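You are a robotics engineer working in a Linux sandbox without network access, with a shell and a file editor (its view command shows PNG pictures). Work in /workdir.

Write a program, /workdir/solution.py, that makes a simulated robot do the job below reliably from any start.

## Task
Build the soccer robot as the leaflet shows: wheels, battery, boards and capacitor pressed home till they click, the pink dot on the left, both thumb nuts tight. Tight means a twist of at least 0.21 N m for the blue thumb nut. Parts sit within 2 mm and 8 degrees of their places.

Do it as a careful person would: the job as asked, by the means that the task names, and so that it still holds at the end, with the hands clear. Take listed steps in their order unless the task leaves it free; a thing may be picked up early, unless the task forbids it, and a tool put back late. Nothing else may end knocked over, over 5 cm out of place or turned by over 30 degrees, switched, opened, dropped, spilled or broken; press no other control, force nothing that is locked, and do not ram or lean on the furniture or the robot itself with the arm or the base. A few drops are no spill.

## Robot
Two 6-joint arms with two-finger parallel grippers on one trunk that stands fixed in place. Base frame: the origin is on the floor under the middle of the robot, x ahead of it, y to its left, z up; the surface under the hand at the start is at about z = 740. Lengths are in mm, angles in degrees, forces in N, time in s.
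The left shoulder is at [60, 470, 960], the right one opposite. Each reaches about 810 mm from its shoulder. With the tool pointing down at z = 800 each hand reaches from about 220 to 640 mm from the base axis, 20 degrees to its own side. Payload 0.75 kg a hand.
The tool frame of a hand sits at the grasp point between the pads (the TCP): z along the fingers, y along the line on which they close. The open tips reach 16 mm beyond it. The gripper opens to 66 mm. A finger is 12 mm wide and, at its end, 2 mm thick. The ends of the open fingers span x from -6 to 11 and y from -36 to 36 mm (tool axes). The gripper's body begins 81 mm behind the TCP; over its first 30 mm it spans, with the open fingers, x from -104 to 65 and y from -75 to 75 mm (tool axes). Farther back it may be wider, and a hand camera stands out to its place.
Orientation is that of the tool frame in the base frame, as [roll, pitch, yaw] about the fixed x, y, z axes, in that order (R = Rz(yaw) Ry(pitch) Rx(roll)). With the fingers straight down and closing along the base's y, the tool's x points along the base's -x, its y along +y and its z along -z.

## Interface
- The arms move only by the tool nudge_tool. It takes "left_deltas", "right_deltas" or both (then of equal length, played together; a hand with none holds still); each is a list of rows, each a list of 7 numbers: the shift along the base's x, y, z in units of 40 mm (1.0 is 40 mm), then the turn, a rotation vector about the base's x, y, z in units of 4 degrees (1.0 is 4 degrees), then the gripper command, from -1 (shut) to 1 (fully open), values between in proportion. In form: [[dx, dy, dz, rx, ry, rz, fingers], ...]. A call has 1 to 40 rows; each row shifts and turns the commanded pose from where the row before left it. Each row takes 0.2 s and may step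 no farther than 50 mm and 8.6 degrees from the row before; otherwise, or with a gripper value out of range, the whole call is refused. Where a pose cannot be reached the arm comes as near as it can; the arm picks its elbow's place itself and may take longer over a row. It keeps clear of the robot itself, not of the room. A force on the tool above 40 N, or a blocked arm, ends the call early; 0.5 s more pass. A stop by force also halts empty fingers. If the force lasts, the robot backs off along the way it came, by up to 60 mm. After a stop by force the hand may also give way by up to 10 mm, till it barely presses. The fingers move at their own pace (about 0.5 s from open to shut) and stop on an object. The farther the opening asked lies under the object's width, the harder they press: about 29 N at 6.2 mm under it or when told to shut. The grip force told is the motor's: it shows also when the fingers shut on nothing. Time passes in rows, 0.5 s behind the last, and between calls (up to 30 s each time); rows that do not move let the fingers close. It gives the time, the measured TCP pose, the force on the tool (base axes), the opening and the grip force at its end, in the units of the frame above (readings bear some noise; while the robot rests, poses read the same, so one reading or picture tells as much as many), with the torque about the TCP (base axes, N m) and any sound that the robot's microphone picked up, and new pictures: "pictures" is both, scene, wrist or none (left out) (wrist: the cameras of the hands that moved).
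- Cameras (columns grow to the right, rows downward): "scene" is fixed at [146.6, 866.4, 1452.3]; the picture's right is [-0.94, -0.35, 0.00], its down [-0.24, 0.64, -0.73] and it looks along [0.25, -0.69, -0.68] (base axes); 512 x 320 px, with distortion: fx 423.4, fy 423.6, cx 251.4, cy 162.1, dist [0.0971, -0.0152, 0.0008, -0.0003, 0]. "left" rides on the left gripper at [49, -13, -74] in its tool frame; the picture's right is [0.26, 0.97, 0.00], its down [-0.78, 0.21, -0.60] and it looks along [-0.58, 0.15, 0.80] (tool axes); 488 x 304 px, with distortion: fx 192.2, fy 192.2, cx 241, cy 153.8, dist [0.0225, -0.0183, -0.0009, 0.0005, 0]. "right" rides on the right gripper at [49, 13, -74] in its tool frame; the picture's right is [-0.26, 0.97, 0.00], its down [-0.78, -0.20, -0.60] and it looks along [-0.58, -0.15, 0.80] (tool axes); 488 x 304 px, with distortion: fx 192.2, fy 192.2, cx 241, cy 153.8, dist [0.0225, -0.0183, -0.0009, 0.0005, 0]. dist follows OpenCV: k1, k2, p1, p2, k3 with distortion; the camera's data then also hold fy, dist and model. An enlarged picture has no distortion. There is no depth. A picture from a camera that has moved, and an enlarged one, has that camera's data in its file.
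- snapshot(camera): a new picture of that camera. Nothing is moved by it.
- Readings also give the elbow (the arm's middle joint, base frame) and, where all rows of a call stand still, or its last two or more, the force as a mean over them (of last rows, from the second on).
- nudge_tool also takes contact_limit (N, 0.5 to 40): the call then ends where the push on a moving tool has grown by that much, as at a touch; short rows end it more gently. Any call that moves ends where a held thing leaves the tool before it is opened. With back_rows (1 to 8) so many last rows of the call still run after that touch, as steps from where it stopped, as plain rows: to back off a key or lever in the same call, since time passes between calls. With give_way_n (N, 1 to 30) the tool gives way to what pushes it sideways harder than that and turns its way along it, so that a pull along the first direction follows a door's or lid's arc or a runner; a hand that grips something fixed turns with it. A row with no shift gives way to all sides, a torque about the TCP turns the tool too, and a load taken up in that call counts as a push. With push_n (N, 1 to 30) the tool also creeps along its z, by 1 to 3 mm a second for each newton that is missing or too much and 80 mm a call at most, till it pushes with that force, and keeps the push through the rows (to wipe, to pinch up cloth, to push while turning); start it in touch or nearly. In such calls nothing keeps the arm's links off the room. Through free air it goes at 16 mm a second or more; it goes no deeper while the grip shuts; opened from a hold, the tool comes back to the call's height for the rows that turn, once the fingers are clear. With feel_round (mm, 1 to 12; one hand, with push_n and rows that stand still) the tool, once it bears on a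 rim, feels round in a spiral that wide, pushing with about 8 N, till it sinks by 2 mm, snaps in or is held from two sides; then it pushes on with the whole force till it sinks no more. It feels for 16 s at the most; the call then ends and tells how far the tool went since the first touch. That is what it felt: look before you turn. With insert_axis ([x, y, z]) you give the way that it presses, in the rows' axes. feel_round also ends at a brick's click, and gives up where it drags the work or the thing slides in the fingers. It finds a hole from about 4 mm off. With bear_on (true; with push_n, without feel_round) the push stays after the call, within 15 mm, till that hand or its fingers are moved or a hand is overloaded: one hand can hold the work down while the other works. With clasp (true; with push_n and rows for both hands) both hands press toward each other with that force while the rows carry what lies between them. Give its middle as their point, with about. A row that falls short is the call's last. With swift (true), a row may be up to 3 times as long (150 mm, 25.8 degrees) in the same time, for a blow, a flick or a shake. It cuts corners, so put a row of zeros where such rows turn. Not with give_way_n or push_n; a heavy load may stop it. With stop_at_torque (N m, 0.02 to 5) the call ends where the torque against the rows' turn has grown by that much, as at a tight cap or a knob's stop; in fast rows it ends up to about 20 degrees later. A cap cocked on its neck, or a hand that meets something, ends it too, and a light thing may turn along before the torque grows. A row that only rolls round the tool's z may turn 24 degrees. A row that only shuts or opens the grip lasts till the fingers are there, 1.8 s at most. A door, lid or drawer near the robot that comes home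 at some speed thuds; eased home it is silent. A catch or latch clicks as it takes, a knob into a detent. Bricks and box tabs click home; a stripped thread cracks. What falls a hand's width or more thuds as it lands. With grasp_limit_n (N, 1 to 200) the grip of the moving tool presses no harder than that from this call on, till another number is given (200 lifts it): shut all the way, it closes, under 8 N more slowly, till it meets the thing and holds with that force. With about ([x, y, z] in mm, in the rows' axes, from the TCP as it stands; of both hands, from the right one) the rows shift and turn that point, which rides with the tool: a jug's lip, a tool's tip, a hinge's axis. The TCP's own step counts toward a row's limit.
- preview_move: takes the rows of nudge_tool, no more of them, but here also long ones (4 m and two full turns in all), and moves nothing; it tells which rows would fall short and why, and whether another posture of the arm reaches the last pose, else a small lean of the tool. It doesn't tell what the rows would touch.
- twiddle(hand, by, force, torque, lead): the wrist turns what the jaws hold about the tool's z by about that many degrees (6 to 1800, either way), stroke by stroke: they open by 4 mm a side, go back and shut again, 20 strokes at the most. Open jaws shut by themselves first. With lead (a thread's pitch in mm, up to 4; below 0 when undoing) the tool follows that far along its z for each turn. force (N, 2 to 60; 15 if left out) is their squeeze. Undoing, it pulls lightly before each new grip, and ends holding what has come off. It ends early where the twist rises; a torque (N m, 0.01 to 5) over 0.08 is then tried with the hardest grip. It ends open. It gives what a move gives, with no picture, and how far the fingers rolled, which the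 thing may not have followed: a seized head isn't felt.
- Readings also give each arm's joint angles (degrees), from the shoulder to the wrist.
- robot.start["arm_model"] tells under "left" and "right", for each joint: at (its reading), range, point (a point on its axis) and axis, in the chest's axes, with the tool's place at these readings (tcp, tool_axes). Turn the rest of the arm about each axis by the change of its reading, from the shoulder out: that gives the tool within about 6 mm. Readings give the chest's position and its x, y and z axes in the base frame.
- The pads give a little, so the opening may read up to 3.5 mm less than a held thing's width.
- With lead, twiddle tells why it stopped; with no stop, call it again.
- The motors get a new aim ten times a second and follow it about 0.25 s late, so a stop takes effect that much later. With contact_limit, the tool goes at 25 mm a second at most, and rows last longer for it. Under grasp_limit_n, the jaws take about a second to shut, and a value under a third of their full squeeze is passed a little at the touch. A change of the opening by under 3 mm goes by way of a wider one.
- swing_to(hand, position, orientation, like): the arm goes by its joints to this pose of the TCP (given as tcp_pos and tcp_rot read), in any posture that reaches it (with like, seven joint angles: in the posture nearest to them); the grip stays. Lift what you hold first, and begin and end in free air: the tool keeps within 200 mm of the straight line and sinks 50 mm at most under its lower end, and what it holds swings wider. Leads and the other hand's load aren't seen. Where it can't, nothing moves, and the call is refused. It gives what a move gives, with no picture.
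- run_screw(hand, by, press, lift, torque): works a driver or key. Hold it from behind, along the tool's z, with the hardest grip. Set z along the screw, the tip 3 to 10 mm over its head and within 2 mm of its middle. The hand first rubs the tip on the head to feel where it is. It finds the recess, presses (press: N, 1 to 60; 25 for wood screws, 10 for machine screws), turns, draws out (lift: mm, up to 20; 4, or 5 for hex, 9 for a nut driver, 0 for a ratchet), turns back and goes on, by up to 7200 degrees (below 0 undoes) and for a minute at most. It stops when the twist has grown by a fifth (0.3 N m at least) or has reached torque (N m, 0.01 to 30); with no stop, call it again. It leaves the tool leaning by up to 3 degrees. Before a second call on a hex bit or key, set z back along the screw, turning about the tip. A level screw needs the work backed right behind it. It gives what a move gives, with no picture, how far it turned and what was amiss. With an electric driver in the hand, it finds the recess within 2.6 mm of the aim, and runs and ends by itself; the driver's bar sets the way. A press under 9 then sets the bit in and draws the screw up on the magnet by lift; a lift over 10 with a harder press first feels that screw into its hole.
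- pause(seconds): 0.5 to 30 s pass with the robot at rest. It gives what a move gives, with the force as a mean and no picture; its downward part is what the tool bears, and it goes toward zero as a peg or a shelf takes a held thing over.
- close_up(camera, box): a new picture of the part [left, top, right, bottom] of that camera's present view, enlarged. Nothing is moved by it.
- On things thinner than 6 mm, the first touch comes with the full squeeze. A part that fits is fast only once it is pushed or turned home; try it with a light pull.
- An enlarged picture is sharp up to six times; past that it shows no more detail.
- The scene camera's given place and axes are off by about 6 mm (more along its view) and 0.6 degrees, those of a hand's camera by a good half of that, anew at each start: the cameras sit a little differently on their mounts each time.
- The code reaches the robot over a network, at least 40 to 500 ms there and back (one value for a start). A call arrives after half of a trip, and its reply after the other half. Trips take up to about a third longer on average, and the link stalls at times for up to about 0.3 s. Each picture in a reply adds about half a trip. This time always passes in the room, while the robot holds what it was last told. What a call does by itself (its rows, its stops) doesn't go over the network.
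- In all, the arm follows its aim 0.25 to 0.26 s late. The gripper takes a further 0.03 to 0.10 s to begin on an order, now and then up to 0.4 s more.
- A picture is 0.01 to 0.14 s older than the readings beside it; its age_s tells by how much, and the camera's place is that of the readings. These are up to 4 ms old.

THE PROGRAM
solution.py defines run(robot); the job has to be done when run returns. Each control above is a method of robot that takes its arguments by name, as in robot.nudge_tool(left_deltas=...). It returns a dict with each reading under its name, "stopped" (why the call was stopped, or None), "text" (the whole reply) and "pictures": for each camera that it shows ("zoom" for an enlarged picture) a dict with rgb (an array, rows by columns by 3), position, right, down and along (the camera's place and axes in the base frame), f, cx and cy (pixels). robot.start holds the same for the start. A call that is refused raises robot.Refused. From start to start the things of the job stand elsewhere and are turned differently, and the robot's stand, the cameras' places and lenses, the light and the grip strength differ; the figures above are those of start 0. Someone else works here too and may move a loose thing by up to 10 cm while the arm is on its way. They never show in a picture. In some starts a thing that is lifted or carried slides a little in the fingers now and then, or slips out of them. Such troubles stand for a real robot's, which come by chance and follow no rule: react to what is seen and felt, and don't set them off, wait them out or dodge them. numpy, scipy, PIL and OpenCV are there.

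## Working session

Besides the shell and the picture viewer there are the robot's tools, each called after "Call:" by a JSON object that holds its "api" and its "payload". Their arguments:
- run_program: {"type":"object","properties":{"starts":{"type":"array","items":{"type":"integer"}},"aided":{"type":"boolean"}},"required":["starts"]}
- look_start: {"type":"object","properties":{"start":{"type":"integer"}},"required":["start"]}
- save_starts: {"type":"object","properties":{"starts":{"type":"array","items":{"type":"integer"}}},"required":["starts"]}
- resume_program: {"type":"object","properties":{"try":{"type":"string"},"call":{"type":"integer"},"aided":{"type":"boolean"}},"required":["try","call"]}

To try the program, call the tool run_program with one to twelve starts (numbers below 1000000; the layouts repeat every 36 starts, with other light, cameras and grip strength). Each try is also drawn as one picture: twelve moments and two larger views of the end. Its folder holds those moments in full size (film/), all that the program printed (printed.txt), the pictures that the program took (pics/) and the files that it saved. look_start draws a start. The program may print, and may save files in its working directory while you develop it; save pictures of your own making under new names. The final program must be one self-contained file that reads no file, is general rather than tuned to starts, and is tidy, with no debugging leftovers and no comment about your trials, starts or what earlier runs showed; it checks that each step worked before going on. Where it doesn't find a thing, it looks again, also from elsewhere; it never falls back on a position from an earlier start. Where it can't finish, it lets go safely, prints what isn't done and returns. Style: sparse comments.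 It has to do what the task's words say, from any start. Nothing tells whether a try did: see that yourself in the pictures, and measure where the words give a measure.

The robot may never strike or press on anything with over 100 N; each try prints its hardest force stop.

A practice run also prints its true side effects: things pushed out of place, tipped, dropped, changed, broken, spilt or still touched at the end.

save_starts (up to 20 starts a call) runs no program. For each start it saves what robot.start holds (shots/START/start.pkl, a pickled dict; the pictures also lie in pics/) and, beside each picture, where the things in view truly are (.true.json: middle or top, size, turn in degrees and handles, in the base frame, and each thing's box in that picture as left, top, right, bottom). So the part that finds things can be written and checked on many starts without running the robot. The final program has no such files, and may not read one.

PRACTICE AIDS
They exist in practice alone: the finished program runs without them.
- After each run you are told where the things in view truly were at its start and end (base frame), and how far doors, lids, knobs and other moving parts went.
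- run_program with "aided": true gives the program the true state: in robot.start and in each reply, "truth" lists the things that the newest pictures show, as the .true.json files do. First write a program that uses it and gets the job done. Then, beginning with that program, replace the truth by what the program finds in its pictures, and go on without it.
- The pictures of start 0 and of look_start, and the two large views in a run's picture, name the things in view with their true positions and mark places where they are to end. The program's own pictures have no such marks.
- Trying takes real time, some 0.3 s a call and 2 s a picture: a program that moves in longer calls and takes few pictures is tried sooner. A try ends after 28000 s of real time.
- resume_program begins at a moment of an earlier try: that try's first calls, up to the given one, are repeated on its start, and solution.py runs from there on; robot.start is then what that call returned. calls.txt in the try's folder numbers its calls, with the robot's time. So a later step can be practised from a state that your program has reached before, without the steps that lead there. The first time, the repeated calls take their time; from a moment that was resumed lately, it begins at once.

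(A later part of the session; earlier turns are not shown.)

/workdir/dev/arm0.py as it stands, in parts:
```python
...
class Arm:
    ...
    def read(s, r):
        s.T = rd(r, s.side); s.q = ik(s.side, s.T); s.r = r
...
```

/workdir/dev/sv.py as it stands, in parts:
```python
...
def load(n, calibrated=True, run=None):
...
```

Call:
{"api": "run_program", "payload": {"starts": [74,75,77,78,79,80,84,86,88,89,91,108]}}

```text
start 74: the program ran to its end; ended at 1076 s after 544 calls; force stops 0; side effects: bot motor is still touched; picture: runs/044_start74/film.png
truly, at the start (base frame, mm): gear motor middle [518.0, 162.0, 774.0], turned 53.0 degrees; gear motor middle [595.0, 145.0, 774.0], turned 154.0 degrees; gear motor middle [274.0, 104.0, 774.0], turned -96.0 degrees; gear motor middle [274.0, -160.0, 774.0], turned -103.0 degrees; kicker solenoid middle [619.0, 393.0, 752.0], turned -87.0 degrees; green circuit deck middle [533.0, -285.0, 766.0], turned -90.0 degrees; black marker bar middle [314.0, -315.0, 756.0], turned -91.0 degrees; white spacer middle [331.0, -169.0, 760.0], turned -121.0 degrees; white spacer middle [584.0, -63.0, 760.0], turned 129.0 degrees; yellow robot wheel middle [363.0, 109.0, 748.0], turned -85.0 degrees; yellow robot wheel middle [313.0, 190.0, 748.0], turned -15.0 degrees; yellow robot wheel middle [343.0, 281.0, 748.0], turned 164.0 degrees; yellow robot wheel middle [597.0, 260.0, 748.0], turned -93.0 degrees; orange battery middle [555.0, -439.0, 753.0], turned 28.0 degrees; red driver board middle [394.0, -253.0, 768.0], turned -90.0 degrees; blue control board middle [394.0, -329.0, 768.0], turned -90.0 degrees
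truly, at the end (base frame, mm): gear motor middle [408.0, 69.0, 776.0], turned -9.0 degrees; gear motor middle [595.0, 145.0, 774.0], turned 154.0 degrees; gear motor middle [455.0, -221.0, 752.0], turned 127.0 degrees; gear motor middle [417.0, 3.0, 826.0], turned -171.0 degrees; kicker solenoid middle [358.0, 43.0, 760.0], turned -146.0 degrees; green circuit deck middle [534.0, -285.0, 766.0], turned -90.0 degrees; black marker bar middle [314.0, -315.0, 756.0], turned -91.0 degrees; white spacer middle [331.0, -169.0, 760.0], turned -121.0 degrees; white spacer middle [584.0, -63.0, 760.0], turned 129.0 degrees; yellow robot wheel middle [363.0, 109.0, 748.0], turned -85.0 degrees; yellow robot wheel middle [313.0, 190.0, 748.0], turned -15.0 degrees; yellow robot wheel middle [343.0, 281.0, 748.0], turned 164.0 degrees; yellow robot wheel middle [597.0, 260.0, 748.0], turned -93.0 degrees; orange battery middle [555.0, -439.0, 753.0], turned 28.0 degrees; red driver board middle [394.0, -253.0, 768.0], turned -90.0 degrees; blue thumb nut middle [324.0, -103.0, 747.0], turned -65.0 degrees

start 75: the program ran to its end; ended at 2992 s after 1730 calls; force stops 0; side effects: none; picture: runs/044_start75/film.png
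truly, at the start (base frame, mm): gear motor middle [319.0, 413.0, 774.0], turned -17.0 degrees; gear motor middle [296.0, 338.0, 774.0], turned 38.0 degrees; gear motor middle [632.0, 25.0, 774.0], turned 142.0 degrees; gear motor middle [670.0, 337.0, 774.0], turned 121.0 degrees; kicker solenoid middle [568.0, 257.0, 752.0], turned -9.0 degrees; green circuit deck middle [575.0, -198.0, 766.0], turned 21.0 degrees; black marker bar middle [357.0, -212.0, 756.0], turned -92.0 degrees; white spacer middle [612.0, 194.0, 760.0], turned 29.0 degrees; white spacer middle [310.0, 180.0, 760.0], turned -149.0 degrees; yellow robot wheel middle [390.0, 211.0, 748.0], turned -56.0 degrees; yellow robot wheel middle [392.0, 327.0, 748.0], turned -1.0 degrees; yellow robot wheel middle [405.0, 439.0, 748.0], turned -124.0 degrees; yellow robot wheel middle [613.0, 418.0, 748.0], turned -112.0 degrees; orange battery middle [588.0, -419.0, 753.0], turned 34.0 degrees; red driver board middle [444.0, -153.0, 768.0], turned -90.0 degrees; blue control board middle [444.0, -229.0, 768.0], turned -90.0 degrees
truly, at the end (base frame, mm): gear motor middle [462.0, -11.0, 788.0], turned -37.0 degrees; gear motor middle [544.0, -6.0, 789.0], turned -136.0 degrees; gear motor middle [465.0, 94.0, 788.0], turned -147.0 degrees; kicker solenoid middle [446.0, 42.0, 786.0], turned -92.0 degrees; green circuit deck middle [509.0, 40.0, 811.0], turned -92.0 degrees; black marker bar middle [505.0, 41.0, 849.0], turned -92.0 degrees; white spacer middle [503.0, -26.0, 825.0], turned 18.0 degrees; yellow robot wheel middle [445.0, -34.0, 788.0], turned -37.0 degrees; yellow robot wheel middle [568.0, 104.0, 789.0], turned -47.0 degrees; yellow robot wheel middle [564.0, -27.0, 789.0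], turned -136.0 degrees; yellow robot wheel middle [449.0, 118.0, 788.0], turned 33.0 degrees; orange battery middle [506.0, 38.0, 818.0], turned -92.0 degrees; red driver board middle [550.0, 65.0, 829.0], turned -92.0 degrees; blue control board middle [549.0, 11.0, 829.0], turned -92.0 degrees; black capacitor middle [457.0, 68.0, 828.0], turned -90.0 degrees; blue thumb nut middle [503.0, -26.0, 860.0], turned 6.0 degrees
[] troubles 2

start 77: the program ran to its end; ended at 2773 s after 1711 calls; force stops 0; side effects: bot capacitor is still touched; picture: runs/044_start77/film.png
truly, at the start (base frame, mm): gear motor middle [696.0, 321.0, 774.0], turned 61.0 degrees; gear motor middle [591.0, 398.0, 774.0], turned 168.0 degrees; gear motor middle [478.0, 419.0, 774.0], turned 38.0 degrees; gear motor middle [365.0, 214.0, 774.0], turned -177.0 degrees; kicker solenoid middle [684.0, 177.0, 752.0], turned -6.0 degrees; green circuit deck middle [633.0, -135.0, 766.0], turned -90.0 degrees; black marker bar middle [408.0, -162.0, 756.0], turned -92.0 degrees; white spacer middle [587.0, 216.0, 760.0], turned -158.0 degrees; white spacer middle [448.0, -18.0, 760.0], turned 6.0 degrees; yellow robot wheel middle [422.0, 255.0, 748.0], turned -88.0 degrees; yellow robot wheel middle [397.0, 401.0, 748.0], turned 38.0 degrees; yellow robot wheel middle [415.0, 528.0, 748.0], turned -126.0 degrees; yellow robot wheel middle [613.0, 468.0, 748.0], turned -159.0 degrees; orange battery middle [641.0, -319.0, 753.0], turned -88.0 degrees; red driver board middle [494.0, -103.0, 768.0], turned -90.0 degrees; blue control board middle [494.0, -179.0, 768.0], turned -90.0 degrees
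truly, at the end (base frame, mm): gear motor middle [595.0, 135.0, 788.0], turned 135.0 degrees; gear motor middle [514.0, 37.0, 788.0], turned 145.0 degrees; gear motor middle [514.0, 143.0, 788.0], turned 34.0 degrees; gear motor middle [595.0, 45.0, 789.0], turned 44.0 degrees; kicker solenoid middle [496.0, 90.0, 786.0], turned -90.0 degrees; green circuit deck middle [559.0, 89.0, 811.0], turned -90.0 degrees; black marker bar middle [408.0, -162.0, 756.0], turned -92.0 degrees; white spacer middle [587.0, 216.0, 760.0], turned -158.0 degrees; white spacer middle [362.0, -5.0, 760.0], turned 50.0 degrees; yellow robot wheel middle [616.0, 24.0, 789.0], turned 44.0 degrees; yellow robot wheel middle [615.0, 156.0, 788.0], turned -45.0 degrees; yellow robot wheel middle [497.0, 13.0, 788.0], turned -35.0 degrees; yellow robot wheel middle [498.0, 167.0, 788.0], turned 34.0 degrees; orange battery middle [556.0, 87.0, 818.0], turned -90.0 degrees; red driver board middle [494.0, -103.0, 768.0], turned -90.0 degrees; blue control board middle [494.0, -179.0, 768.0], turned -90.0 degrees

start 78: the program ran to its end; ended at 1677 s after 817 calls; force stops 1, the hardest at 40 N; side effects: none; picture: runs/044_start78/film.png
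truly, at the start (base frame, mm): gear motor middle [375.0, 383.0, 774.0], turned -51.0 degrees; gear motor middle [641.0, 508.0, 774.0], turned 171.0 degrees; gear motor middle [348.0, 275.0, 774.0], turned 35.0 degrees; gear motor middle [689.0, 397.0, 774.0], turned 153.0 degrees; kicker solenoid middle [625.0, 252.0, 752.0], turned -97.0 degrees; green circuit deck middle [653.0, -219.0, 766.0], turned -163.0 degrees; black marker bar middle [415.0, -215.0, 756.0], turned -90.0 degrees; white spacer middle [431.0, -85.0, 760.0], turned -14.0 degrees; white spacer middle [536.0, -86.0, 760.0], turned -155.0 degrees; yellow robot wheel middle [383.0, 198.0, 748.0], turned 120.0 degrees; yellow robot wheel middle [441.0, 287.0, 748.0], turned -94.0 degrees; yellow robot wheel middle [498.0, 533.0, 748.0], turned -155.0 degrees; yellow robot wheel middle [602.0, 367.0, 748.0], turned 101.0 degrees; orange battery middle [708.0, -433.0, 753.0], turned 84.0 degrees; red driver board middle [494.0, -153.0, 768.0], turned -90.0 degrees; blue control board middle [494.0, -229.0, 768.0], turned -90.0 degrees
truly, at the end (base frame, mm): gear motor middle [594.0, 87.0, 789.0], turned -43.0 degrees; gear motor middle [512.0, 91.0, 788.0], turned -143.0 degrees; gear motor middle [448.0, -30.0, 760.0], turned 41.0 degrees; gear motor middle [597.0, -3.0, 788.0], turned -133.0 degrees; kicker solenoid middle [496.0, 39.0, 786.0], turned -88.0 degrees; green circuit deck middle [653.0, -219.0, 766.0], turned -163.0 degrees; black marker bar middle [415.0, -215.0, 756.0], turned -90.0 degrees; white spacer middle [430.0, -87.0, 760.0], turned -15.0 degrees; white spacer middle [529.0, -128.0, 748.0], turned -165.0 degrees; yellow robot wheel middle [474.0, -41.0, 767.0],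 turned -91.0 degrees; yellow robot wheel middle [495.0, 115.0, 788.0], turned 37.0 degrees; yellow robot wheel middle [538.0, -61.0, 765.0], turned 170.0 degrees; orange battery middle [708.0, -433.0, 753.0], turned 84.0 degrees; red driver board middle [494.0, -153.0, 768.0], turned -90.0 degrees; blue control board middle [494.0, -229.0, 768.0], turned -90.0 degrees; black capacitor middle [647.0, -351.0, 762.0], turned -41.0 degrees
 Missing('the %s is nowhere to be seen' % name)
<run_path>.Missing: the wheel is nowhere to be seen

['fit the wheel', 'fit the wheel', 'fit the wheel', 'fit the deck', 'fit the battery', 'fit the capacitor', 'fit the blue', 'fit the red', 'fit the spacer', 'fit the spacer', 'fit the bar', 'fit the nut', 'fit the nut', 'tighten the nut', 'tighten the nut'] troubles 7

start 79: the program ran to its end; ended at 2716 s after 1621 calls; force stops 0; side effects: none; picture: runs/044_start79/film.png
truly, at the start (base frame, mm): gear motor middle [320.0, 156.0, 774.0], turned -171.0 degrees; gear motor middle [547.0, 389.0, 752.0], turned 94.0 degrees; gear motor middle [705.0, 266.0, 774.0], turned -88.0 degrees; gear motor middle [592.0, 208.0, 774.0], turned -148.0 degrees; kicker solenoid middle [650.0, 105.0, 752.0], turned 56.0 degrees; green circuit deck middle [618.0, -177.0, 765.0], turned 176.0 degrees; black marker bar middle [365.0, -215.0, 756.0], turned -90.0 degrees; white spacer middle [576.0, 364.0, 760.0], turned -110.0 degrees; white spacer middle [354.0, 13.0, 760.0], turned 23.0 degrees; yellow robot wheel middle [404.0, 186.0, 748.0], turned -60.0 degrees; yellow robot wheel middle [371.0, 319.0, 748.0], turned 118.0 degrees; yellow robot wheel middle [406.0, 479.0, 748.0], turned 74.0 degrees; yellow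 robot wheel middle [592.0, 295.0, 748.0], turned 156.0 degrees; orange battery middle [566.0, -321.0, 753.0], turned 11.0 degrees; red driver board middle [444.0, -153.0, 768.0], turned -90.0 degrees; blue control board middle [444.0, -229.0, 768.0], turned -90.0 degrees
truly, at the end (base frame, mm): gear motor middle [465.0, 93.0, 789.0], turned -147.0 degrees; gear motor middle [462.0, -11.0, 789.0], turned -36.0 degrees; gear motor middle [547.0, 83.0, 788.0], turned -47.0 degrees; gear motor middle [543.0, -7.0, 788.0], turned -137.0 degrees; kicker solenoid middle [446.0, 41.0, 786.0], turned -91.0 degrees; green circuit deck middle [508.0, 39.0, 811.0], turned -92.0 degrees; black marker bar middle [505.0, 39.0, 849.0], turned -92.0 degrees; white spacer middle [508.0, 105.0, 825.0], turned 74.0 degrees; white spacer middle [503.0, -26.0, 825.0], turned 59.0 degrees; yellow robot wheel middle [568.0, 103.0, 788.0], turned -47.0 degrees; yellow robot wheel middle [563.0, -28.0, 788.0], turned 43.0 degrees; yellow robot wheel middle [445.0, -34.0, 789.0], turned -36.0 degrees; yellow robot wheel middle [449.0, 117.0, 789.0], turned -147.0 degrees; orange battery middle [505.0, 37.0, 819.0], turned -92.0 degrees; red driver board middle [550.0, 64.0, 829.0], turned -91.0 degrees; blue control board middle [548.0, 10.0, 829.0], turned -92.0 degrees
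[] troubles 2

start 80: the program ran to its end; ended at 2114 s after 1186 calls; force stops 7, the hardest at 45 N; side effects: bot nut is still touched; picture: runs/044_start80/film.png
truly, at the start (base frame, mm): gear motor middle [401.0, 314.0, 774.0], turned 83.0 degrees; gear motor middle [625.0, 269.0, 774.0], turned 176.0 degrees; gear motor middle [580.0, -114.0, 774.0], turned 113.0 degrees; gear motor middle [290.0, -164.0, 774.0], turned 34.0 degrees; kicker solenoid middle [336.0, 345.0, 752.0], turned 112.0 degrees; green circuit deck middle [532.0, -297.0, 765.0], turned -176.0 degrees; black marker bar middle [307.0, -363.0, 756.0], turned -95.0 degrees; white spacer middle [333.0, 283.0, 760.0], turned -101.0 degrees; white spacer middle [305.0, -113.0, 760.0], turned 31.0 degrees; yellow robot wheel middle [286.0, 95.0, 748.0], turned 48.0 degrees; yellow robot wheel middle [377.0, 128.0, 748.0], turned -84.0 degrees; yellow robot wheel middle [272.0, 204.0, 748.0], turned 164.0 degrees; yellow robot wheel middle [535.0, 234.0, 748.0], turned -168.0 degrees; orange battery middle [589.0, -459.0, 753.0], turned -91.0 degrees; red driver board middle [394.0, -303.0, 768.0], turned -90.0 degrees; blue control board middle [394.0, -379.0, 768.0], turned -90.0 degrees
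truly, at the end (base frame, mm): gear motor middle [497.0, -153.0, 788.0], turned 46.0 degrees; gear motor middle [416.0, -163.0, 789.0], turned -33.0 degrees; kicker solenoid middle [397.0, -111.0, 787.0], turned -88.0 degrees; green circuit deck middle [459.0, -109.0, 812.0], turned -88.0 degrees; black marker bar middle [457.0, -109.0, 850.0], turned -88.0 degrees; white spacer middle [454.0, -44.0, 826.0], turned 49.0 degrees; white spacer middle [458.0, -175.0, 826.0], turned 26.0 degrees; yellow robot wheel middle [395.0, -35.0, 790.0], turned 37.0 degrees; yellow robot wheel middle [518.0, -173.0, 788.0], turned -133.0 degrees; yellow robot wheel middle [400.0, -187.0, 790.0], turned -33.0 degrees; yellow robot wheel middle [514.0, -42.0, 788.0], turned -43.0 degrees; orange battery middle [456.0, -111.0, 819.0], turned -88.0 degrees; red driver board middle [499.0, -82.0, 829.0], turned -88.0 degrees; blue control board middle [501.0, -136.0, 829.0], turned -87.0 degrees; black capacitor middle [407.0, -84.0, 830.0], turned -90.0 degrees; blue thumb nut middle [458.0, -175.0, 861.0], turned -21.0 degrees

start 84: the program ran to its end; ended at 3050 s after 1502 calls; force stops 0; side effects: none; picture: runs/044_start84/film.png
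truly, at the start (base frame, mm): gear motor middle [486.0, 526.0, 774.0], turned 84.0 degrees; gear motor middle [294.0, 177.0, 774.0], turned -104.0 degrees; gear motor middle [604.0, 316.0, 774.0], turned -71.0 degrees; gear motor middle [388.0, 447.0, 774.0], turned 94.0 degrees; kicker solenoid middle [515.0, 205.0, 752.0], turned -57.0 degrees; green circuit deck middle [561.0, -172.0, 766.0], turned -8.0 degrees; black marker bar middle [315.0, -215.0, 756.0], turned -90.0 degrees; white spacer middle [518.0, 305.0, 760.0], turned -168.0 degrees; white spacer middle [349.0, 169.0, 760.0], turned 63.0 degrees; yellow robot wheel middle [360.0, 104.0, 748.0], turned 175.0 degrees; yellow robot wheel middle [285.0, 341.0, 748.0], turned -11.0 degrees; yellow robot wheel middle [279.0, 476.0, 748.0], turned 151.0 degrees; yellow robot wheel middle [560.0, 430.0, 748.0], turned 42.0 degrees; orange battery middle [515.0, -313.0, 753.0], turned 59.0 degrees; red driver board middle [394.0, -153.0, 768.0], turned -90.0 degrees; blue control board middle [394.0, -229.0, 768.0], turned -90.0 degrees
truly, at the end (base frame, mm): gear motor middle [415.0, 93.0, 789.0], turned 34.0 degrees; gear motor middle [412.0, -11.0, 788.0], turned -36.0 degrees; gear motor middle [494.0, -6.0, 789.0], turned -136.0 degrees; kicker solenoid middle [396.0, 42.0, 786.0], turned -91.0 degrees; green circuit deck middle [459.0, 41.0, 811.0], turned -92.0 degrees; black marker bar middle [455.0, 41.0, 849.0], turned -92.0 degrees; white spacer middle [454.0, -26.0, 825.0], turned 55.0 degrees; yellow robot wheel middle [517.0, 104.0, 789.0], turned 133.0 degrees; yellow robot wheel middle [514.0, -27.0, 789.0], turned -137.0 degrees; yellow robot wheel middle [395.0, -34.0, 788.0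], turned -36.0 degrees; yellow robot wheel middle [399.0, 118.0, 789.0], turned -146.0 degrees; red driver board middle [500.0, 66.0, 829.0], turned -91.0 degrees; blue control board middle [499.0, 12.0, 829.0], turned -92.0 degrees; black capacitor middle [407.0, 68.0, 828.0], turned -92.0 degrees; blue thumb nut middle [457.0, 106.0, 860.0], turned 157.0 degrees; blue thumb nut middle [453.0, -26.0, 860.0], turned 11.0 degrees
[] troubles 4

start 86: the program ran to its end; ended at 1746 s after 911 calls; force stops 3, the hardest at 40 N; side effects: none; picture: runs/044_start86/film.png
truly, at the start (base frame, mm): gear motor middle [367.0, 367.0, 774.0], turned 117.0 degrees; gear motor middle [458.0, 478.0, 774.0], turned -152.0 degrees; gear motor middle [539.0, 146.0, 774.0], turned -164.0 degrees; gear motor middle [611.0, 170.0, 774.0], turned 13.0 degrees; kicker solenoid middle [578.0, 24.0, 752.0], turned -80.0 degrees; green circuit deck middle [533.0, -235.0, 766.0], turned -90.0 degrees; black marker bar middle [315.0, -265.0, 756.0], turned -90.0 degrees; white spacer middle [333.0, -70.0, 760.0], turned -128.0 degrees; white spacer middle [428.0, -132.0, 760.0], turned -154.0 degrees; yellow robot wheel middle [348.0, 140.0, 748.0], turned -77.0 degrees; yellow robot wheel middle [296.0, 234.0, 748.0], turned 25.0 degrees; yellow robot wheel middle [298.0, 348.0, 748.0], turned -77.0 degrees; yellow robot wheel middle [599.0, 299.0, 748.0], turned -19.0 degrees; orange battery middle [566.0, -416.0, 753.0], turned -36.0 degrees; red driver board middle [394.0, -203.0, 768.0], turned -90.0 degrees; blue control board middle [394.0, -279.0, 768.0], turned -90.0 degrees
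truly, at the end (base frame, mm): gear motor middle [495.0, 35.0, 789.0], turned 134.0 degrees; gear motor middle [413.0, -61.0, 788.0], turned 145.0 degrees; gear motor middle [414.0, 42.0, 788.0], turned 35.0 degrees; gear motor middle [495.0, -56.0, 788.0], turned -135.0 degrees; kicker solenoid middle [396.0, -9.0, 786.0], turned -91.0 degrees; green circuit deck middle [458.0, -9.0, 811.0], turned -90.0 degrees; black marker bar middle [315.0, -265.0, 756.0], turned -90.0 degrees; white spacer middle [333.0, -70.0, 760.0], turned -128.0 degrees; white spacer middle [428.0, -132.0, 760.0], turned -154.0 degrees; yellow robot wheel middle [396.0, -85.0, 788.0], turned -35.0 degrees; yellow robot wheel middle [397.0, 66.0, 788.0], turned -145.0 degrees; yellow robot wheel middle [515.0, -76.0, 788.0], turned 45.0 degrees; yellow robot wheel middle [516.0, 55.0, 789.0], turned -45.0 degrees; orange battery middle [258.0, 65.0, 753.0], turned 89.0 degrees; red driver board middle [394.0, -203.0, 768.0], turned -90.0 degrees; blue control board middle [394.0, -279.0, 768.0], turned -90.0 degrees

start 88: the program ran to its end; ended at 2344 s after 1503 calls; force stops 0; side effects: bot battery is still touched; picture: runs/044_start88/film.png
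truly, at the start (base frame, mm): gear motor middle [626.0, 90.0, 774.0], turned -22.0 degrees; gear motor middle [355.0, 137.0, 774.0], turned -27.0 degrees; gear motor middle [458.0, 211.0, 774.0], turned -106.0 degrees; gear motor middle [476.0, -64.0, 774.0], turned 75.0 degrees; kicker solenoid middle [639.0, 278.0, 752.0], turned 150.0 degrees; green circuit deck middle [589.0, -106.0, 766.0], turned 83.0 degrees; black marker bar middle [359.0, -163.0, 756.0], turned -84.0 degrees; white spacer middle [557.0, 237.0, 760.0], turned 7.0 degrees; white spacer middle [485.0, -276.0, 760.0], turned 126.0 degrees; yellow robot wheel middle [378.0, 270.0, 748.0], turned 60.0 degrees; yellow robot wheel middle [341.0, 412.0, 748.0], turned -10.0 degrees; yellow robot wheel middle [422.0, 403.0, 748.0], turned 172.0 degrees; yellow robot wheel middle [662.0, 448.0, 748.0], turned -98.0 degrees; orange battery middle [618.0, -304.0, 753.0], turned -115.0 degrees; red driver board middle [444.0, -103.0, 768.0], turned -90.0 degrees; blue control board middle [444.0, -179.0, 768.0], turned -90.0 degrees
truly, at the end (base frame, mm): gear motor middle [546.0, 134.0, 788.0], turned 133.0 degrees; gear motor middle [464.0, 143.0, 789.0], turned 34.0 degrees; gear motor middle [544.0, 44.0, 789.0], turned 43.0 degrees; gear motor middle [463.0, 38.0, 788.0], turned -36.0 degrees; kicker solenoid middle [446.0, 91.0, 786.0], turned -92.0 degrees; green circuit deck middle [508.0, 89.0, 811.0], turned -92.0 degrees; black marker bar middle [359.0, -163.0, 756.0], turned -84.0 degrees; white spacer middle [557.0, 237.0, 760.0], turned 7.0 degrees; white spacer middle [485.0, -276.0, 760.0], turned 126.0 degrees; yellow robot wheel middle [448.0, 167.0, 789.0], turned -146.0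 degrees; yellow robot wheel middle [564.0, 22.0, 789.0], turned 43.0 degrees; yellow robot wheel middle [445.0, 15.0, 788.0], turned -36.0 degrees; yellow robot wheel middle [568.0, 154.0, 788.0], turned -47.0 degrees; orange battery middle [505.0, 86.0, 852.0], turned -92.0 degrees; red driver board middle [444.0, -103.0, 768.0], turned -90.0 degrees; blue control board middle [444.0, -179.0, 768.0], turned -90.0 degrees

start 89: the program ran to its end; ended at 2319 s after 1204 calls; force stops 9, the hardest at 44 N; side effects: bot nut is still touched; picture: runs/044_start89/film.png
truly, at the start (base frame, mm): gear motor middle [566.0, 233.0, 774.0], turned -140.0 degrees; gear motor middle [375.0, -32.0, 774.0], turned 48.0 degrees; gear motor middle [615.0, 114.0, 774.0], turned -170.0 degrees; gear motor middle [337.0, 25.0, 774.0], turned -165.0 degrees; kicker solenoid middle [641.0, -114.0, 752.0], turned -14.0 degrees; green circuit deck middle [583.0, -285.0, 766.0], turned -90.0 degrees; black marker bar middle [360.0, -315.0, 756.0], turned -86.0 degrees; white spacer middle [316.0, 105.0, 760.0], turned 64.0 degrees; white spacer middle [400.0, -178.0, 760.0], turned 167.0 degrees; yellow robot wheel middle [416.0, 115.0, 748.0], turned -116.0 degrees; yellow robot wheel middle [364.0, 261.0, 748.0], turned 86.0 degrees; yellow robot wheel middle [386.0, 384.0, 748.0], turned -90.0 degrees; yellow robot wheel middle [598.0, 413.0, 748.0], turned -99.0 degrees; orange battery middle [569.0, -482.0, 753.0], turned 130.0 degrees; red driver board middle [444.0, -253.0, 768.0], turned -90.0 degrees; blue control board middle [444.0, -329.0, 768.0], turned -90.0 degrees
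truly, at the end (base frame, mm): gear motor middle [544.0, -13.0, 788.0], turned 134.0 degrees; gear motor middle [466.0, -113.0, 791.0], turned -34.0 degrees; gear motor middle [547.0, -103.0, 789.0], turned -136.0 degrees; kicker solenoid middle [447.0, -61.0, 789.0], turned -88.0 degrees; green circuit deck middle [509.0, -58.0, 812.0], turned -88.0 degrees; black marker bar middle [508.0, -58.0, 850.0], turned -88.0 degrees; white spacer middle [505.0, 7.0, 825.0], turned -67.0 degrees; white spacer middle [509.0, -124.0, 827.0], turned -32.0 degrees; yellow robot wheel middle [450.0, -137.0, 792.0], turned 143.0 degrees; yellow robot wheel middle [568.0, -123.0, 789.0], turned -133.0 degrees; yellow robot wheel middle [564.0, 8.0, 787.0], turned 138.0 degrees; yellow robot wheel middle [445.0, 15.0, 790.0], turned 37.0 degrees; orange battery middle [507.0, -61.0, 820.0], turned -88.0 degrees; red driver board middle [550.0, -31.0, 829.0], turned -88.0 degrees; blue control board middle [552.0, -85.0, 830.0], turned -88.0 degrees; black capacitor middle [457.0, -34.0, 830.0], turned -88.0 degrees

start 91: the program ran to its end; ended at 2569 s after 1306 calls; force stops 8, the hardest at 45 N; side effects: bot nut is still touched; picture: runs/044_start91/film.png
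truly, at the start (base frame, mm): gear motor middle [291.0, 252.0, 774.0], turned 91.0 degrees; gear motor middle [369.0, 46.0, 774.0], turned 108.0 degrees; gear motor middle [327.0, -214.0, 774.0], turned -114.0 degrees; gear motor middle [478.0, 348.0, 774.0], turned -113.0 degrees; kicker solenoid middle [605.0, -100.0, 752.0], turned 81.0 degrees; green circuit deck middle [566.0, -344.0, 766.0], turned -91.0 degrees; black marker bar middle [315.0, -365.0, 756.0], turned -90.0 degrees; white spacer middle [628.0, -42.0, 760.0], turned -78.0 degrees; white spacer middle [281.0, -240.0, 760.0], turned 146.0 degrees; yellow robot wheel middle [280.0, -18.0, 748.0], turned -18.0 degrees; yellow robot wheel middle [302.0, 109.0, 748.0], turned 164.0 degrees; yellow robot wheel middle [371.0, 271.0, 748.0], turned -162.0 degrees; yellow robot wheel middle [557.0, 195.0, 748.0], turned 125.0 degrees; orange battery middle [570.0, -569.0, 753.0], turned -165.0 degrees; red driver board middle [394.0, -303.0, 768.0], turned -90.0 degrees; blue control board middle [394.0, -379.0, 768.0], turned -90.0 degrees
truly, at the end (base frame, mm): gear motor middle [494.0, -63.0, 788.0], turned -33.0 degrees; gear motor middle [416.0, -163.0, 792.0], turned 143.0 degrees; gear motor middle [497.0, -153.0, 788.0], turned -134.0 degrees; kicker solenoid middle [397.0, -111.0, 790.0], turned -88.0 degrees; green circuit deck middle [460.0, -109.0, 813.0], turned -89.0 degrees; black marker bar middle [458.0, -109.0, 851.0], turned -88.0 degrees; white spacer middle [456.0, -43.0, 826.0], turned -148.0 degrees; white spacer middle [459.0, -175.0, 827.0], turned 107.0 degrees; yellow robot wheel middle [514.0, -42.0, 787.0], turned -44.0 degrees; yellow robot wheel middle [518.0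, -173.0, 788.0], turned 47.0 degrees; yellow robot wheel middle [400.0, -187.0, 792.0], turned 147.0 degrees; yellow robot wheel middle [396.0, -35.0, 791.0], turned 32.0 degrees; orange battery middle [457.0, -111.0, 821.0], turned -89.0 degrees; red driver board middle [501.0, -82.0, 829.0], turned -89.0 degrees; blue control board middle [502.0, -136.0, 829.0], turned -90.0 degrees; black capacitor middle [408.0, -84.0, 831.0], turned -89.0 degrees

start 108: the program ran to its end; ended at 2714 s after 1367 calls; force stops 0; side effects: none; picture: runs/044_start108/film.png
truly, at the start (base frame, mm): gear motor middle [363.0, 320.0, 774.0], turned -22.0 degrees; gear motor middle [266.0, 408.0, 774.0], turned 68.0 degrees; gear motor middle [402.0, 493.0, 774.0], turned 175.0 degrees; gear motor middle [614.0, 193.0, 774.0], turned 171.0 degrees; kicker solenoid middle [538.0, 191.0, 752.0], turned -128.0 degrees; green circuit deck middle [533.0, -185.0, 766.0], turned -90.0 degrees; black marker bar middle [312.0, -214.0, 756.0], turned -91.0 degrees; white spacer middle [324.0, 0.0, 760.0], turned 126.0 degrees; white spacer middle [312.0, -97.0, 760.0], turned -149.0 degrees; yellow robot wheel middle [316.0, 101.0, 748.0], turned 0.0 degrees; yellow robot wheel middle [303.0, 208.0, 748.0], turned -36.0 degrees; yellow robot wheel middle [334.0, 429.0, 748.0], turned -77.0 degrees; yellow robot wheel middle [602.0, 338.0, 748.0], turned 90.0 degrees; orange battery middle [592.0, -374.0, 753.0], turned -86.0 degrees; red driver board middle [394.0, -153.0, 768.0], turned -90.0 degrees; blue control board middle [394.0, -229.0, 768.0], turned -90.0 degrees
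truly, at the end (base frame, mm): gear motor middle [412.0, -11.0, 788.0], turned -36.0 degrees; gear motor middle [494.0, -6.0, 788.0], turned -137.0 degrees; gear motor middle [415.0, 93.0, 788.0], turned 34.0 degrees; gear motor middle [497.0, 84.0, 789.0], turned -47.0 degrees; kicker solenoid middle [396.0, 42.0, 786.0], turned -91.0 degrees; green circuit deck middle [459.0, 41.0, 811.0], turned -92.0 degrees; black marker bar middle [455.0, 41.0, 849.0], turned -92.0 degrees; white spacer middle [457.0, 106.0, 825.0], turned 117.0 degrees; white spacer middle [453.0, -26.0, 825.0], turned -16.0 degrees; yellow robot wheel middle [399.0, 118.0, 788.0], turned -146.0 degrees; yellow robot wheel middle [395.0, -34.0, 788.0], turned 144.0 degrees; yellow robot wheel middle [514.0, -27.0, 788.0], turned 43.0 degrees; yellow robot wheel middle [518.0, 104.0, 789.0], turned 134.0 degrees; red driver board middle [500.0, 66.0, 829.0], turned -92.0 degrees; blue control board middle [499.0, 12.0, 829.0], turned -91.0 degrees; black capacitor middle [408.0, 69.0, 828.0], turned -91.0 degrees
[] troubles 1
```

```bash
cd /workdir; sort -k2 -n v/mem.txt | tail -1; for n in 74 75 77 78 79 80 84 86 88 89 91 108; do echo "== $n $(grep SAVED runs/044_start$n/log.txt | tail -1 | cut -c1-60)"; grep "TROUBLE\|ENOUGH\|relocated\|Error\|FINISHED" runs/044_start$n/log.txt | cut -c1-125 | awk '{t=$1; $1=""; if ($0==last) printf " %s", t; else printf "\n  %s%s", t, $0; last=$0}' | tail -n +2; echo; done
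```

```text
11:02:18 3953 4.58
== 74 282 SAVED 20 call 193 min 8 cpu 40 rss 322
  194 TROUBLE the solenoid slipped out
  222 TROUBLE the solenoid is not where it was
  492 TROUBLE the motor is not in its place
  541 TROUBLE the chassis is not where it was
  564 relocated 0.9 [-6.3 4.1 5.9 -6.2 -5. -9.3]
  723 TROUBLE the motor does not go in
  823 TROUBLE the motor is not in its place
  927 TROUBLE the chassis is not where it was
  957 relocated 0.1 [-3. 20.2 -3.3 0.7 1.4 7.2]
  966 relocated 0.3 [-22.5 -9.6 -3.3 0.9 -2. -16.4]
  973 relocated 0.2 [-22. 16.1 -4.8 2. -0.2 -0.5]
  999 TROUBLE the chassis is not where it was
  1024 relocated 0.1 [-4.6 23.2 -8.4 -0.9 0.4 -9.6]
  1033 relocated 0.2 [-0.3 0.4 -0.6 0.1 0.5 0.5]
  1040 relocated 0.2 [-22.7 15. -4.3 3.7 -3.1 0.8]
  1075.0 ENOUGH TROUBLE the chassis is not where it was
== 75 2984 SAVED 0 call 1729 min 113 cpu 324 rss 827
  1188 TROUBLE the battery is not where it was
  1722 TROUBLE the red did not change hands
  2992 FINISHED [] 0.41 0.41
== 77 1397 SAVED 10 call 807 min 42 cpu 180 rss 776
  366 TROUBLE the motor slipped out
  1549 TROUBLE a short step leaves the reach of the arm
  1586 TROUBLE the capacitor is not where it was
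  1843 TROUBLE the capacitor does not go in 2035
  2098 TROUBLE a short step leaves the reach of the arm
  2360 TROUBLE the capacitor does not go in 2552
  2773.0 ENOUGH TROUBLE the left arm was stopped: out of reach
== 78 818 SAVED 15 call 404 min 26 cpu 151 rss 862
  292 TROUBLE a straight move leaves the reach of the arm
  946 TROUBLE the right arm was stopped: stopped in row 2 (right hand): the force on the tool passed its limit at 40 N (the rea
  970 TROUBLE the wheel slipped out
  1156 TROUBLE the wheel is not in its place
  1331 TROUBLE the wheel does not sit in its place
  1360 TROUBLE the wheel is not in the grip
  1416 TROUBLE the wheel is not where it was
  1677 FINISHED ['fit the wheel', 'fit the wheel', 'fit the wheel', 'fit the deck', 'fit the battery', 'fit the capacitor', 'fi
== 79 2709 SAVED 0 call 1620 min 103 cpu 278 rss 802
  1594 TROUBLE the red did not change hands
  1860 TROUBLE the bar slipped out
  2716 FINISHED [] 0.33 0.42
== 80 1769 SAVED 3 call 1028 min 53 cpu 243 rss 469
  1021 TROUBLE the deck slipped out
  1670 TROUBLE the bar does not sit in its place
  1999 TROUBLE the right arm was stopped: stopped in row 15 (right hand): the force on the tool passed its limit at 40 N (the r
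  2019 TROUBLE the right arm was stopped: stopped in row 18 (right hand): the force on the tool passed its limit at 45 N (the r
  2038 TROUBLE the right arm was stopped: stopped in row 14 (right hand): the force on the tool passed its limit at 40 N (the r
  2057 TROUBLE the right arm was stopped: stopped in row 13 (right hand): the force on the tool passed its limit at 40 N (the r
  2076 TROUBLE the right arm was stopped: stopped in row 14 (right hand): the force on the tool passed its limit at 43 N (the r
  2095 TROUBLE the right arm was stopped: stopped in row 14 (right hand): the force on the tool passed its limit at 40 N (the r
  2113.7 ENOUGH TROUBLE the right arm was stopped: stopped in row 15 (right hand): the force on the tool passed its limit at 45
== 84 3043 SAVED 0 call 1501 min 100 cpu 275 rss 471
  1091 TROUBLE the wheel slipped out
  1719 TROUBLE something keeps the hand from the blue
  1741 TROUBLE the blue is not where it was
  2186 TROUBLE something keeps the hand from the bar
  3050 FINISHED [] 0.36 0.42
== 86 1600 SAVED 11 call 836 min 48 cpu 258 rss 507
  233 TROUBLE the solenoid is not where it was
  545 TROUBLE the motor does not sit in its place
  930 TROUBLE the left arm was stopped: stopped in row 2 (left hand): the force on the tool passed its limit at 40 N (the readi
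  971 TROUBLE the left arm was stopped: stopped in row 5 (left hand): the force on the tool passed its limit at 40 N (the readi
  998 TROUBLE a short step leaves the reach of the arm
  1254 TROUBLE the left arm was stopped: stopped in row 3 (left hand): the force on the tool passed its limit at 40 N (the read
  1672 TROUBLE a short step leaves the reach of the arm
  1730 TROUBLE the left arm was stopped: out of reach
  1746.2 ENOUGH TROUBLE the left arm was stopped: out of reach
== 88 1299 SAVED 11 call 717 min 40 cpu 255 rss 543
  809 TROUBLE the wheel is not where it was
  1467 TROUBLE the battery does not go in 1580 1691 1796 1906 2071 2211
  2343.9 ENOUGH TROUBLE the battery does not go in
== 89 1782 SAVED 3 call 985 min 53 cpu 239 rss 564
  2035 TROUBLE the right arm was stopped: stopped in row 17 (right hand): the force on the tool passed its limit at 44 N (the r
  2056 TROUBLE the right arm was stopped: stopped in row 18 (right hand): the force on the tool passed its limit at 40 N (the r
  2077 TROUBLE the right arm was stopped: stopped in row 14 (right hand): the force on the tool passed its limit at 40 N (the r
  2130 TROUBLE the right arm was stopped: stopped in row 16 (right hand): the force on the tool passed its limit at 40 N (the r 2151
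  2190 TROUBLE the right arm was stopped: stopped in row 17 (right hand): the force on the tool passed its limit at 40 N (the r
  2228 TROUBLE the right arm was stopped: stopped in row 16 (right hand): the force on the tool passed its limit at 40 N (the r
  2264 TROUBLE the right arm was stopped: stopped in row 14 (right hand): the force on the tool passed its limit at 40 N (the r
  2319.3 ENOUGH TROUBLE the right arm was stopped: stopped in row 15 (right hand): the force on the tool passed its limit at 40
== 91 2105 SAVED 3 call 1113 min 67 cpu 318 rss 474
  1101 TROUBLE the wheel does not go in
  2335 TROUBLE the right arm was stopped: stopped in row 15 (right hand): the force on the tool passed its limit at 40 N (the r
  2356 TROUBLE the right arm was stopped: stopped in row 16 (right hand): the force on the tool passed its limit at 42 N (the r
  2428 TROUBLE the right arm was stopped: stopped in row 17 (right hand): the force on the tool passed its limit at 42 N (the r 2450
  2471 TROUBLE the right arm was stopped: stopped in row 18 (right hand): the force on the tool passed its limit at 40 N (the r
  2493 TROUBLE the right arm was stopped: stopped in row 16 (right hand): the force on the tool passed its limit at 41 N (the r
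  2548 TROUBLE the right arm was stopped: stopped in row 17 (right hand): the force on the tool passed its limit at 43 N (the r
  2569.2 ENOUGH TROUBLE the right arm was stopped: stopped in row 18 (right hand): the force on the tool passed its limit at 45
== 108 2707 SAVED 0 call 1366 min 96 cpu 237 rss 477
  1199 TROUBLE a straight move leaves the reach of the arm
  2714 FINISHED [] 0.37 0.40
```

```bash
cd /workdir; W=200 ./tl 044_start80 1769 2022 "sight\|find" | awk 'NR<4 || NR>14' | cut -c1-330; W=600 ./tl 044_start80 1998 1999 | grep "~"; W=170 ./tl 044_start89 1782 2060 "sight\|find" | awk 'NR<4 || NR>18'; grep -h "stroke" runs/044_start*/log.txt | sort -k3 | uniq -f1 -c
```

```text
1769 after [-1.3 -0.3 -0.2 0.1 0 0 ] [1.2 0.9 0.6 0.7 0.7 3. ]
1769 SAVED 3 call 1028 min 53 cpu 243 rss 469
1769 stroke right 180.0 [0 0 -1.]
1937 turned 3.27 [-1.3 -0.1 -0.8 -0.1 0.1 -0.1] [1.8 2.3 -2.4] [-0.07, 0.11, 0.05] 26.0 
1953 turned 2.78 [-1.4 0.6 -0.4 0.1 0.1 -0.1] [4.8 7.2 0 ] [-0.24, 0.27, 0.08] 26.0 
1961 anchoring [-2.5 -0.3 -2. 0 0.3 0 ]
1970 turned 2.28 [-1.3 -0.2 0 -0.1 0.2 0 ] [4.9 6. 0.1] [-0.14, 0.2, 0.07] 26.0 
1986 turned 2.01 [-1.4 0.3 -1.5 0.1 0.3 0.1] [-11.1 1. 4.3] [-0.35, 0.47, 0.24] 16.1 
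1999 ~ stopped in row 15 (right hand): the force on the tool passed its limit at 40 N (the readings are from after the stop); the commanded pose is now the measured one
1999 TROUBLE the right arm was stopped: stopped in row 15 (right hand): the force on the tool passed its limit at 40 N (the readings are from after the stop); the commanded pose is now the measured on
2004 stroke right 180.0 [0 0 -1.]
2019 ~ stopped in row 18 (right hand): the force on the tool passed its limit at 45 N (the readings are from after the stop); the commanded pose is now the measured one
2019 TROUBLE the right arm was stopped: stopped in row 18 (right hand): the force on the tool passed its limit at 45 N (the readings are from after the stop); the commanded pose is now the measured on
1999 ~ stopped in row 15 (right hand): the force on the tool passed its limit at 40 N (the readings are from after the stop); the commanded pose is now the measured one
1782 after [-0.7 -0.5 -0.5 -0.3 0.3 0 ] [1.4 0.4 0.6 0.7 0.6 3. ]
1782 SAVED 3 call 985 min 53 cpu 239 rss 564
1782 stroke right 180.0 [0 0 -1.]
2020 turned 2.75 [0.8 -0.3 -0.3 -0.1 -0.2 -0.3] [-1.3 -1.3 -6.1] [0.21, -0.31, -0.01] 26.4 
2035 ~ stopped in row 17 (right hand): the force on the tool passed its limit at 44 N (the readings are from after the stop); the commanded pose is now the measured one
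2035 TROUBLE the right arm was stopped: stopped in row 17 (right hand): the force on the tool passed its limit at 44 N (the readings are from after the stop); the command
2041 stroke right 180.0 [0 0 -1.]
2056 ~ stopped in row 18 (right hand): the force on the tool passed its limit at 40 N (the readings are from after the stop); the commanded pose is now the measured one
2056 TROUBLE the right arm was stopped: stopped in row 18 (right hand): the force on the tool passed its limit at 40 N (the readings are from after the stop); the command
      1 1995 stroke left 150.0 [ 0.1  0.1 -1. ]
      2 1946 stroke left 180.0 [ 0.  0. -1.]
      1 2167 stroke left 180.0 [ 0.1  0.1 -1. ]
      2 2312 stroke right 120.0 [-0.1  0.3 -0.9]
      1 2626 stroke right 120.0 [-0.1  0.5 -0.9]
      1 2372 stroke right 120.0 [-0.2  0.6 -0.8]
     24 1769 stroke right 180.0 [ 0.  0. -1.]
```

```bash
cd /workdir; cat dev/x2.py; grep -n "" runs/044_start80/calls.txt | sed -n '1135,1142p' | cut -c1-300; ls runs/044_start80/film | head -20
```

```text
exec(open('/workdir/dev/sv.py').read())
np.set_printoptions(precision=2, suppress=True, linewidth=200)
run, t0, t1, side = sys.argv[1], float(sys.argv[2]), float(sys.argv[3]), sys.argv[4]
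f = open(f'/workdir/runs/{run}/joints.pkl', 'rb')
while True:
    try: d = pickle.load(f)
    except EOFError: break
    if t0 <= d['t'] <= t1 and d['side'] == side:
        print('%.0f' % d['t'], 'F' if d['free'] else '-', 'want', d['path'][-1][:5] - d['start'][:5], 'err', (d['path'][-1] - d['q'])[:5], 'lead2,3', (d['commands'][-1] - d['q'])[1:3], 'band2', d['band'][:, 1], 'band3', d['band'][:, 2], d['force'].round(0))
        q = d['q']
print(q)
1135:1135 2024.4 s nudge_tool
1136:1136 2026.1 s swing_to
1137:1137 2030.2 s nudge_tool
1138:1138 2031.9 s nudge_tool
1139:1139 2032.0 s close_up
1140:1140 2033.2 s nudge_tool
1141:1141 2034.6 s nudge_tool
1142:1142 2038.0 s nudge_tool
00_0s.png
01_47s.png
02_96s.png
03_154s.png
04_292s.png
05_496s.png
06_761s.png
07_936s.png
08_1152s.png
09_1430s.png
10_1766s.png
11_2114s.png
```

```bash
cd /workdir; W=130 ./tl 044_start80 1769 1940 "sight\|find" | awk 'NR>3' | cut -c1-330;  W=130 ./tl 044_start89 1782 2022 "sight\|find" | awk 'NR>3' | tail -12; cat > dev/x4.py <<'E'
exec(open('/workdir/dev/sv.py').read())
np.set_printoptions(precision=1, suppress=True, linewidth=200)
for run, t0, t1 in (('044_start80', 1950, 2020), ('044_start89', 2005, 2036)):
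  f = open(f'/workdir/runs/{run}/joints.pkl', 'rb')
  while True:
    try: d = pickle.load(f)
    except EOFError: break
    if t0 <= d['t'] <= t1 and len(d['path']) > 15:
        print(d['t'], d['path'][0], d['path'][-1], 'end', d['q'], d['force'], 'leads', d['commands'][3] - d['path'][2], d['commands'][-1] - d['path'][-1], len(d['commands']))
E
./py dev/x4.py; ./py - <<'E'
import cv2, numpy as np
ims = [cv2.imread(f) for f in ('/workdir/runs/044_start80/film/11_2114s.png',)]
import glob
ims += [cv2.imread(sorted(glob.glob(f'/workdir/runs/044_start{n}/film/*.png'))[-1]) for n in (89, 91)]
print([i.shape for i in ims])
cv2.imwrite('/workdir/v/m.png', np.hstack([cv2.resize(i[60:320, 150:400], None, fx=2, fy=2, interpolation=cv2.INTER_CUBIC) for i in ims]))
E
```

```text
1792 turned 6.90 [1.1 -0.1 0.2 0.1 -0.1 -0.2] [7.7 5.6 -2.2] [-0.09, 0.2, 0.03] 27.3 
1807 turned 6.60 [0.1 0.2 -0.5 0.2 0.2 -0.1] [12.4 8.4 -2. ] [-0.14, 0.3, 0.04] 27.3 
1822 turned 6.28 [-0.7 0.2 -0.8 0.2 0.1 -0.1] [7.7 5.4 -0.8] [-0.14, 0.14, 0.06] 26.2 
1838 turned 5.92 [-1.1 0.1 -1.8 0.1 0.2 -0.1] [6.4 6.6 -0.6] [-0.14, 0.39, 0.07] 26.0 
1853 turned 5.61 [-0.2 -0.1 -1.2 -0.1 0.1 0.1] [5.6 5. -1.5] [0.02, 0.16, 0.02] 26.2 
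1861 anchoring [-1.1 0.6 -3.2 0.2 0.1 -0.2]
1871 turned 5.19 [-0.5 0.4 0.6 -0.1 0 -0.1] [4.3 6. -1.7] [-0.03, 0.18, 0.09] 26.0 
1887 turned 4.79 [-1.2 0.7 -0.6 -0.1 0.1 0 ] [4.5 5.8 -0.1] [-0.04, 0.12, 0.05] 26.0 
1903 turned 4.26 [-2.1 0.6 -2. -0.1 0.3 0 ] [4.7 6.3 1.1] [-0.21, 0.37, 0.03] 26.0 
1918 turned 3.77 [-1.5 1. -1.9 0.1 0.2 -0.2] [2.2 3.3 -2.2] [-0.07, 0.17, 0.02] 26.0 
1926 anchoring [-2.4 1.2 -3.2 0.2 0.2 -0.2]
1937 turned 3.27 [-1.3 -0.1 -0.8 -0.1 0.1 -0.1] [1.8 2.3 -2.4] [-0.07, 0.11, 0.05] 26.0 
1865 turned 6.74 [0.6 0 1.3 0 0 0.1] [6.1 5.1 -1. ] [-0.16, 0.34, 0.05] 26.2 
1882 turned 6.07 [0 -1.5 0.1 -0.2 0.1 0.2] [-4.1 -3.1 -1. ] [0.07, -0.06, 0.04] 25.9 
1898 turned 5.72 [-1. -0.3 -0.4 -0.1 0.1 0.4] [11. 8.3 0.1] [-0.3, 0.22, 0.09] 26.2 
1914 turned 5.29 [-0.7 -0.5 -0.3 0 0 0.4] [-1.8 1.3 -4.6] [-0.01, -0.1, 0.06] 26.2 
1923 anchoring [-1.4 -1.2 -2.5 -0.2 0.1 0.1]
1934 turned 4.96 [-0.7 -0.4 -2.7 -0.2 0.2 0 ] [12.4 9.4 2.4] [-0.16, 0.38, 0.05] 26.2 
1951 turned 4.56 [-0.2 -1.6 0.4 0 0.1 0.1] [2.8 2.8 0.3] [0.09, -0.03, 0.02] 26.2 
1966 turned 3.93 [-0.5 -1.2 0 0.1 0 0.2] [1.4 1.9 -2.6] [-0.18, 0.07, 0.06] 26.2 
1983 turned 3.43 [0.2 0 -0.2 0.2 -0.1 0 ] [12.7 9.4 -0.4] [-0.22, 0.19, 0.08] 26.2 
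2000 turned 2.97 [-1.3 -1.4 -1.9 0 0.3 0 ] [13.3 10.3 0.3] [-0.28, 0.17, 0.19] 26.4 
2009 anchoring [-1.4 -1.7 -2.7 0.2 0.3 0.2]
2020 turned 2.75 [0.8 -0.3 -0.3 -0.1 -0.2 -0.3] [-1.3 -1.3 -6.1] [0.21, -0.31, -0.01] 26.4 
1952.8 [  35.5   32.5   78.1    2.8   69.9 -120.5] [34.9 33.2 76.9  2.8 70.3 51.4] end [35.  33.1 77.   3.3 70.6 51. ] [4.8 7.2 0. ] leads [ 0.1 -0.4 -0.7  0.1  0.2 -7.6] [-0.2 -2.5 -0.2  0.1 -0.2 -0.1] 26
1959.9 [35.  33.3 76.8  2.8 70.3 43.6] [  35.5   32.5   78.2    2.8   69.7 -128. ] end [  35.3   32.7   77.5    2.6   70.1 -128.2] [ 7.1  5.7 -2.4] leads [ 0.1 -0.3 -0.8  0.1  0.2 -0.4] [-0.2 -2.5 -0.2  0.1 -0.2 -0.4] 24
1970.3 [  35.5   32.6   78.1    2.8   69.8 -120.5] [34.9 33.3 76.9  2.8 70.2 51.4] end [35.  33.3 77.   3.  70.5 50.6] [4.9 6.  0.1] leads [ 0.1 -0.3 -0.8  0.   0.2 -0.1] [-0.2 -2.5 -0.2  0.1 -0.2 -0.1] 25
1977.1 [35.  33.3 76.8  2.8 70.3 43.7] [  35.5   32.6   78.2    2.8   69.7 -128. ] end [  35.5   32.7   77.8    2.5   69.6 -128.2] [10.4  8.7 -2. ] leads [ 0.  -0.4 -0.8 -0.2  0.2  7.5] [-0.2 -2.5 -0.2 -0.2 -0.2 -0.3] 25
1985.7 [  35.5   32.6   78.     2.8   69.8 -120.5] [34.9 33.3 76.9  2.8 70.2 51.4] end [35.9 32.9 77.1  3.9 72.2 50.6] [-11.1   1.    4.3] leads [ 0.1 -0.3 -0.9  0.1  0.2 -0. ] [-0.2 -2.5 -0.2  0.1 -0.2 -0. ] 25
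1992.3 [35.  33.4 76.8  2.8 70.3 43.6] [  35.5   32.6   78.2    2.8   69.7 -128. ] end [  35.4   32.6   77.8    2.6   69.7 -128.4] [ 8.2  7.  -2.7] leads [ 0.1 -0.3 -0.9 -0.2  0.2 -0.3] [-0.2 -2.5 -0.2 -0.2 -0.2 -0.3] 24
1998.7 [  35.5   32.6   78.1    2.8   69.8 -120.5] [35.  33.3 76.9  2.8 70.2 51.5] end [ 34.4  32.9  77.2   2.   73.7 -37.8] [0.7 1.  6.1] leads [ 0.  -0.3 -0.9  0.   0.2 -0. ] [-0.3 -2.5 -0.2  0.1 -0.2 -0. ] 25
2019.1 [  35.6   32.7   78.     2.8   69.8 -120.4] [35.  33.4 76.9  2.8 70.2 51.5] end [ 34.4  32.9  77.5   1.9  73.6 -33.4] [-6.8 -4.3  4.1] leads [ 0.1 -1.7 -0.5 -0.2  0.1 -7.5] [-0.2 -2.7  0.1 -0.1 -0.3  0. ] 27
2007.7 [36.9 50.4 45.6  1.1 84.2 35.9] [  37.3   49.    48.4    1.1   82.9 -135.8] end [  37.4   49.6   46.7    0.9   83.8 -135.6] [12.   9.  -1.3] leads [ 0.2 -1.8 -0.8  0.1  0.1  7.6] [-0.1 -2.8 -0.2  0.1 -0.2 -0.2] 28
2019.6 [  37.3   49.    48.3    1.1   83.  -128.3] [36.8 50.3 45.9  1.1 84.1 43.7] end [36.6 50.3 46.1  0.9 83.7 44. ] [-1.3 -1.3 -6.1] leads [ 0.3 -0.5 -0.5 -0.  -0.   0.2] [-0.  -3.2  0.3  0.  -0.4  0.2] 26
2027.3 [36.9 50.4 45.7  1.1 84.1 35.9] [  37.2   48.9   48.5    1.1   82.8 -135.8] end [  37.4   48.7   48.8    1.3   82.4 -135.6] [ 8.1  5.2 -2.6] leads [ 0.3 -0.5 -0.4  0.3 -0.1 -0.1] [-0.  -3.1  0.3  0.2 -0.4 -0.1] 26
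2034.9 [  37.5   48.2   49.9    1.1   82.2 -128.1] [37.  49.4 47.7  1.1 83.2 43.9] end [ 36.4  49.3  47.4   0.1  86.9 -32.8] [-5.  -3.4  0.5] leads [ 0.2 -0.4 -0.7 -0.   0.1  0.1] [-0.  -3.   0.   0.  -0.2  0.1] 27
[(400, 640, 3), (400, 640, 3), (400, 640, 3)]
```

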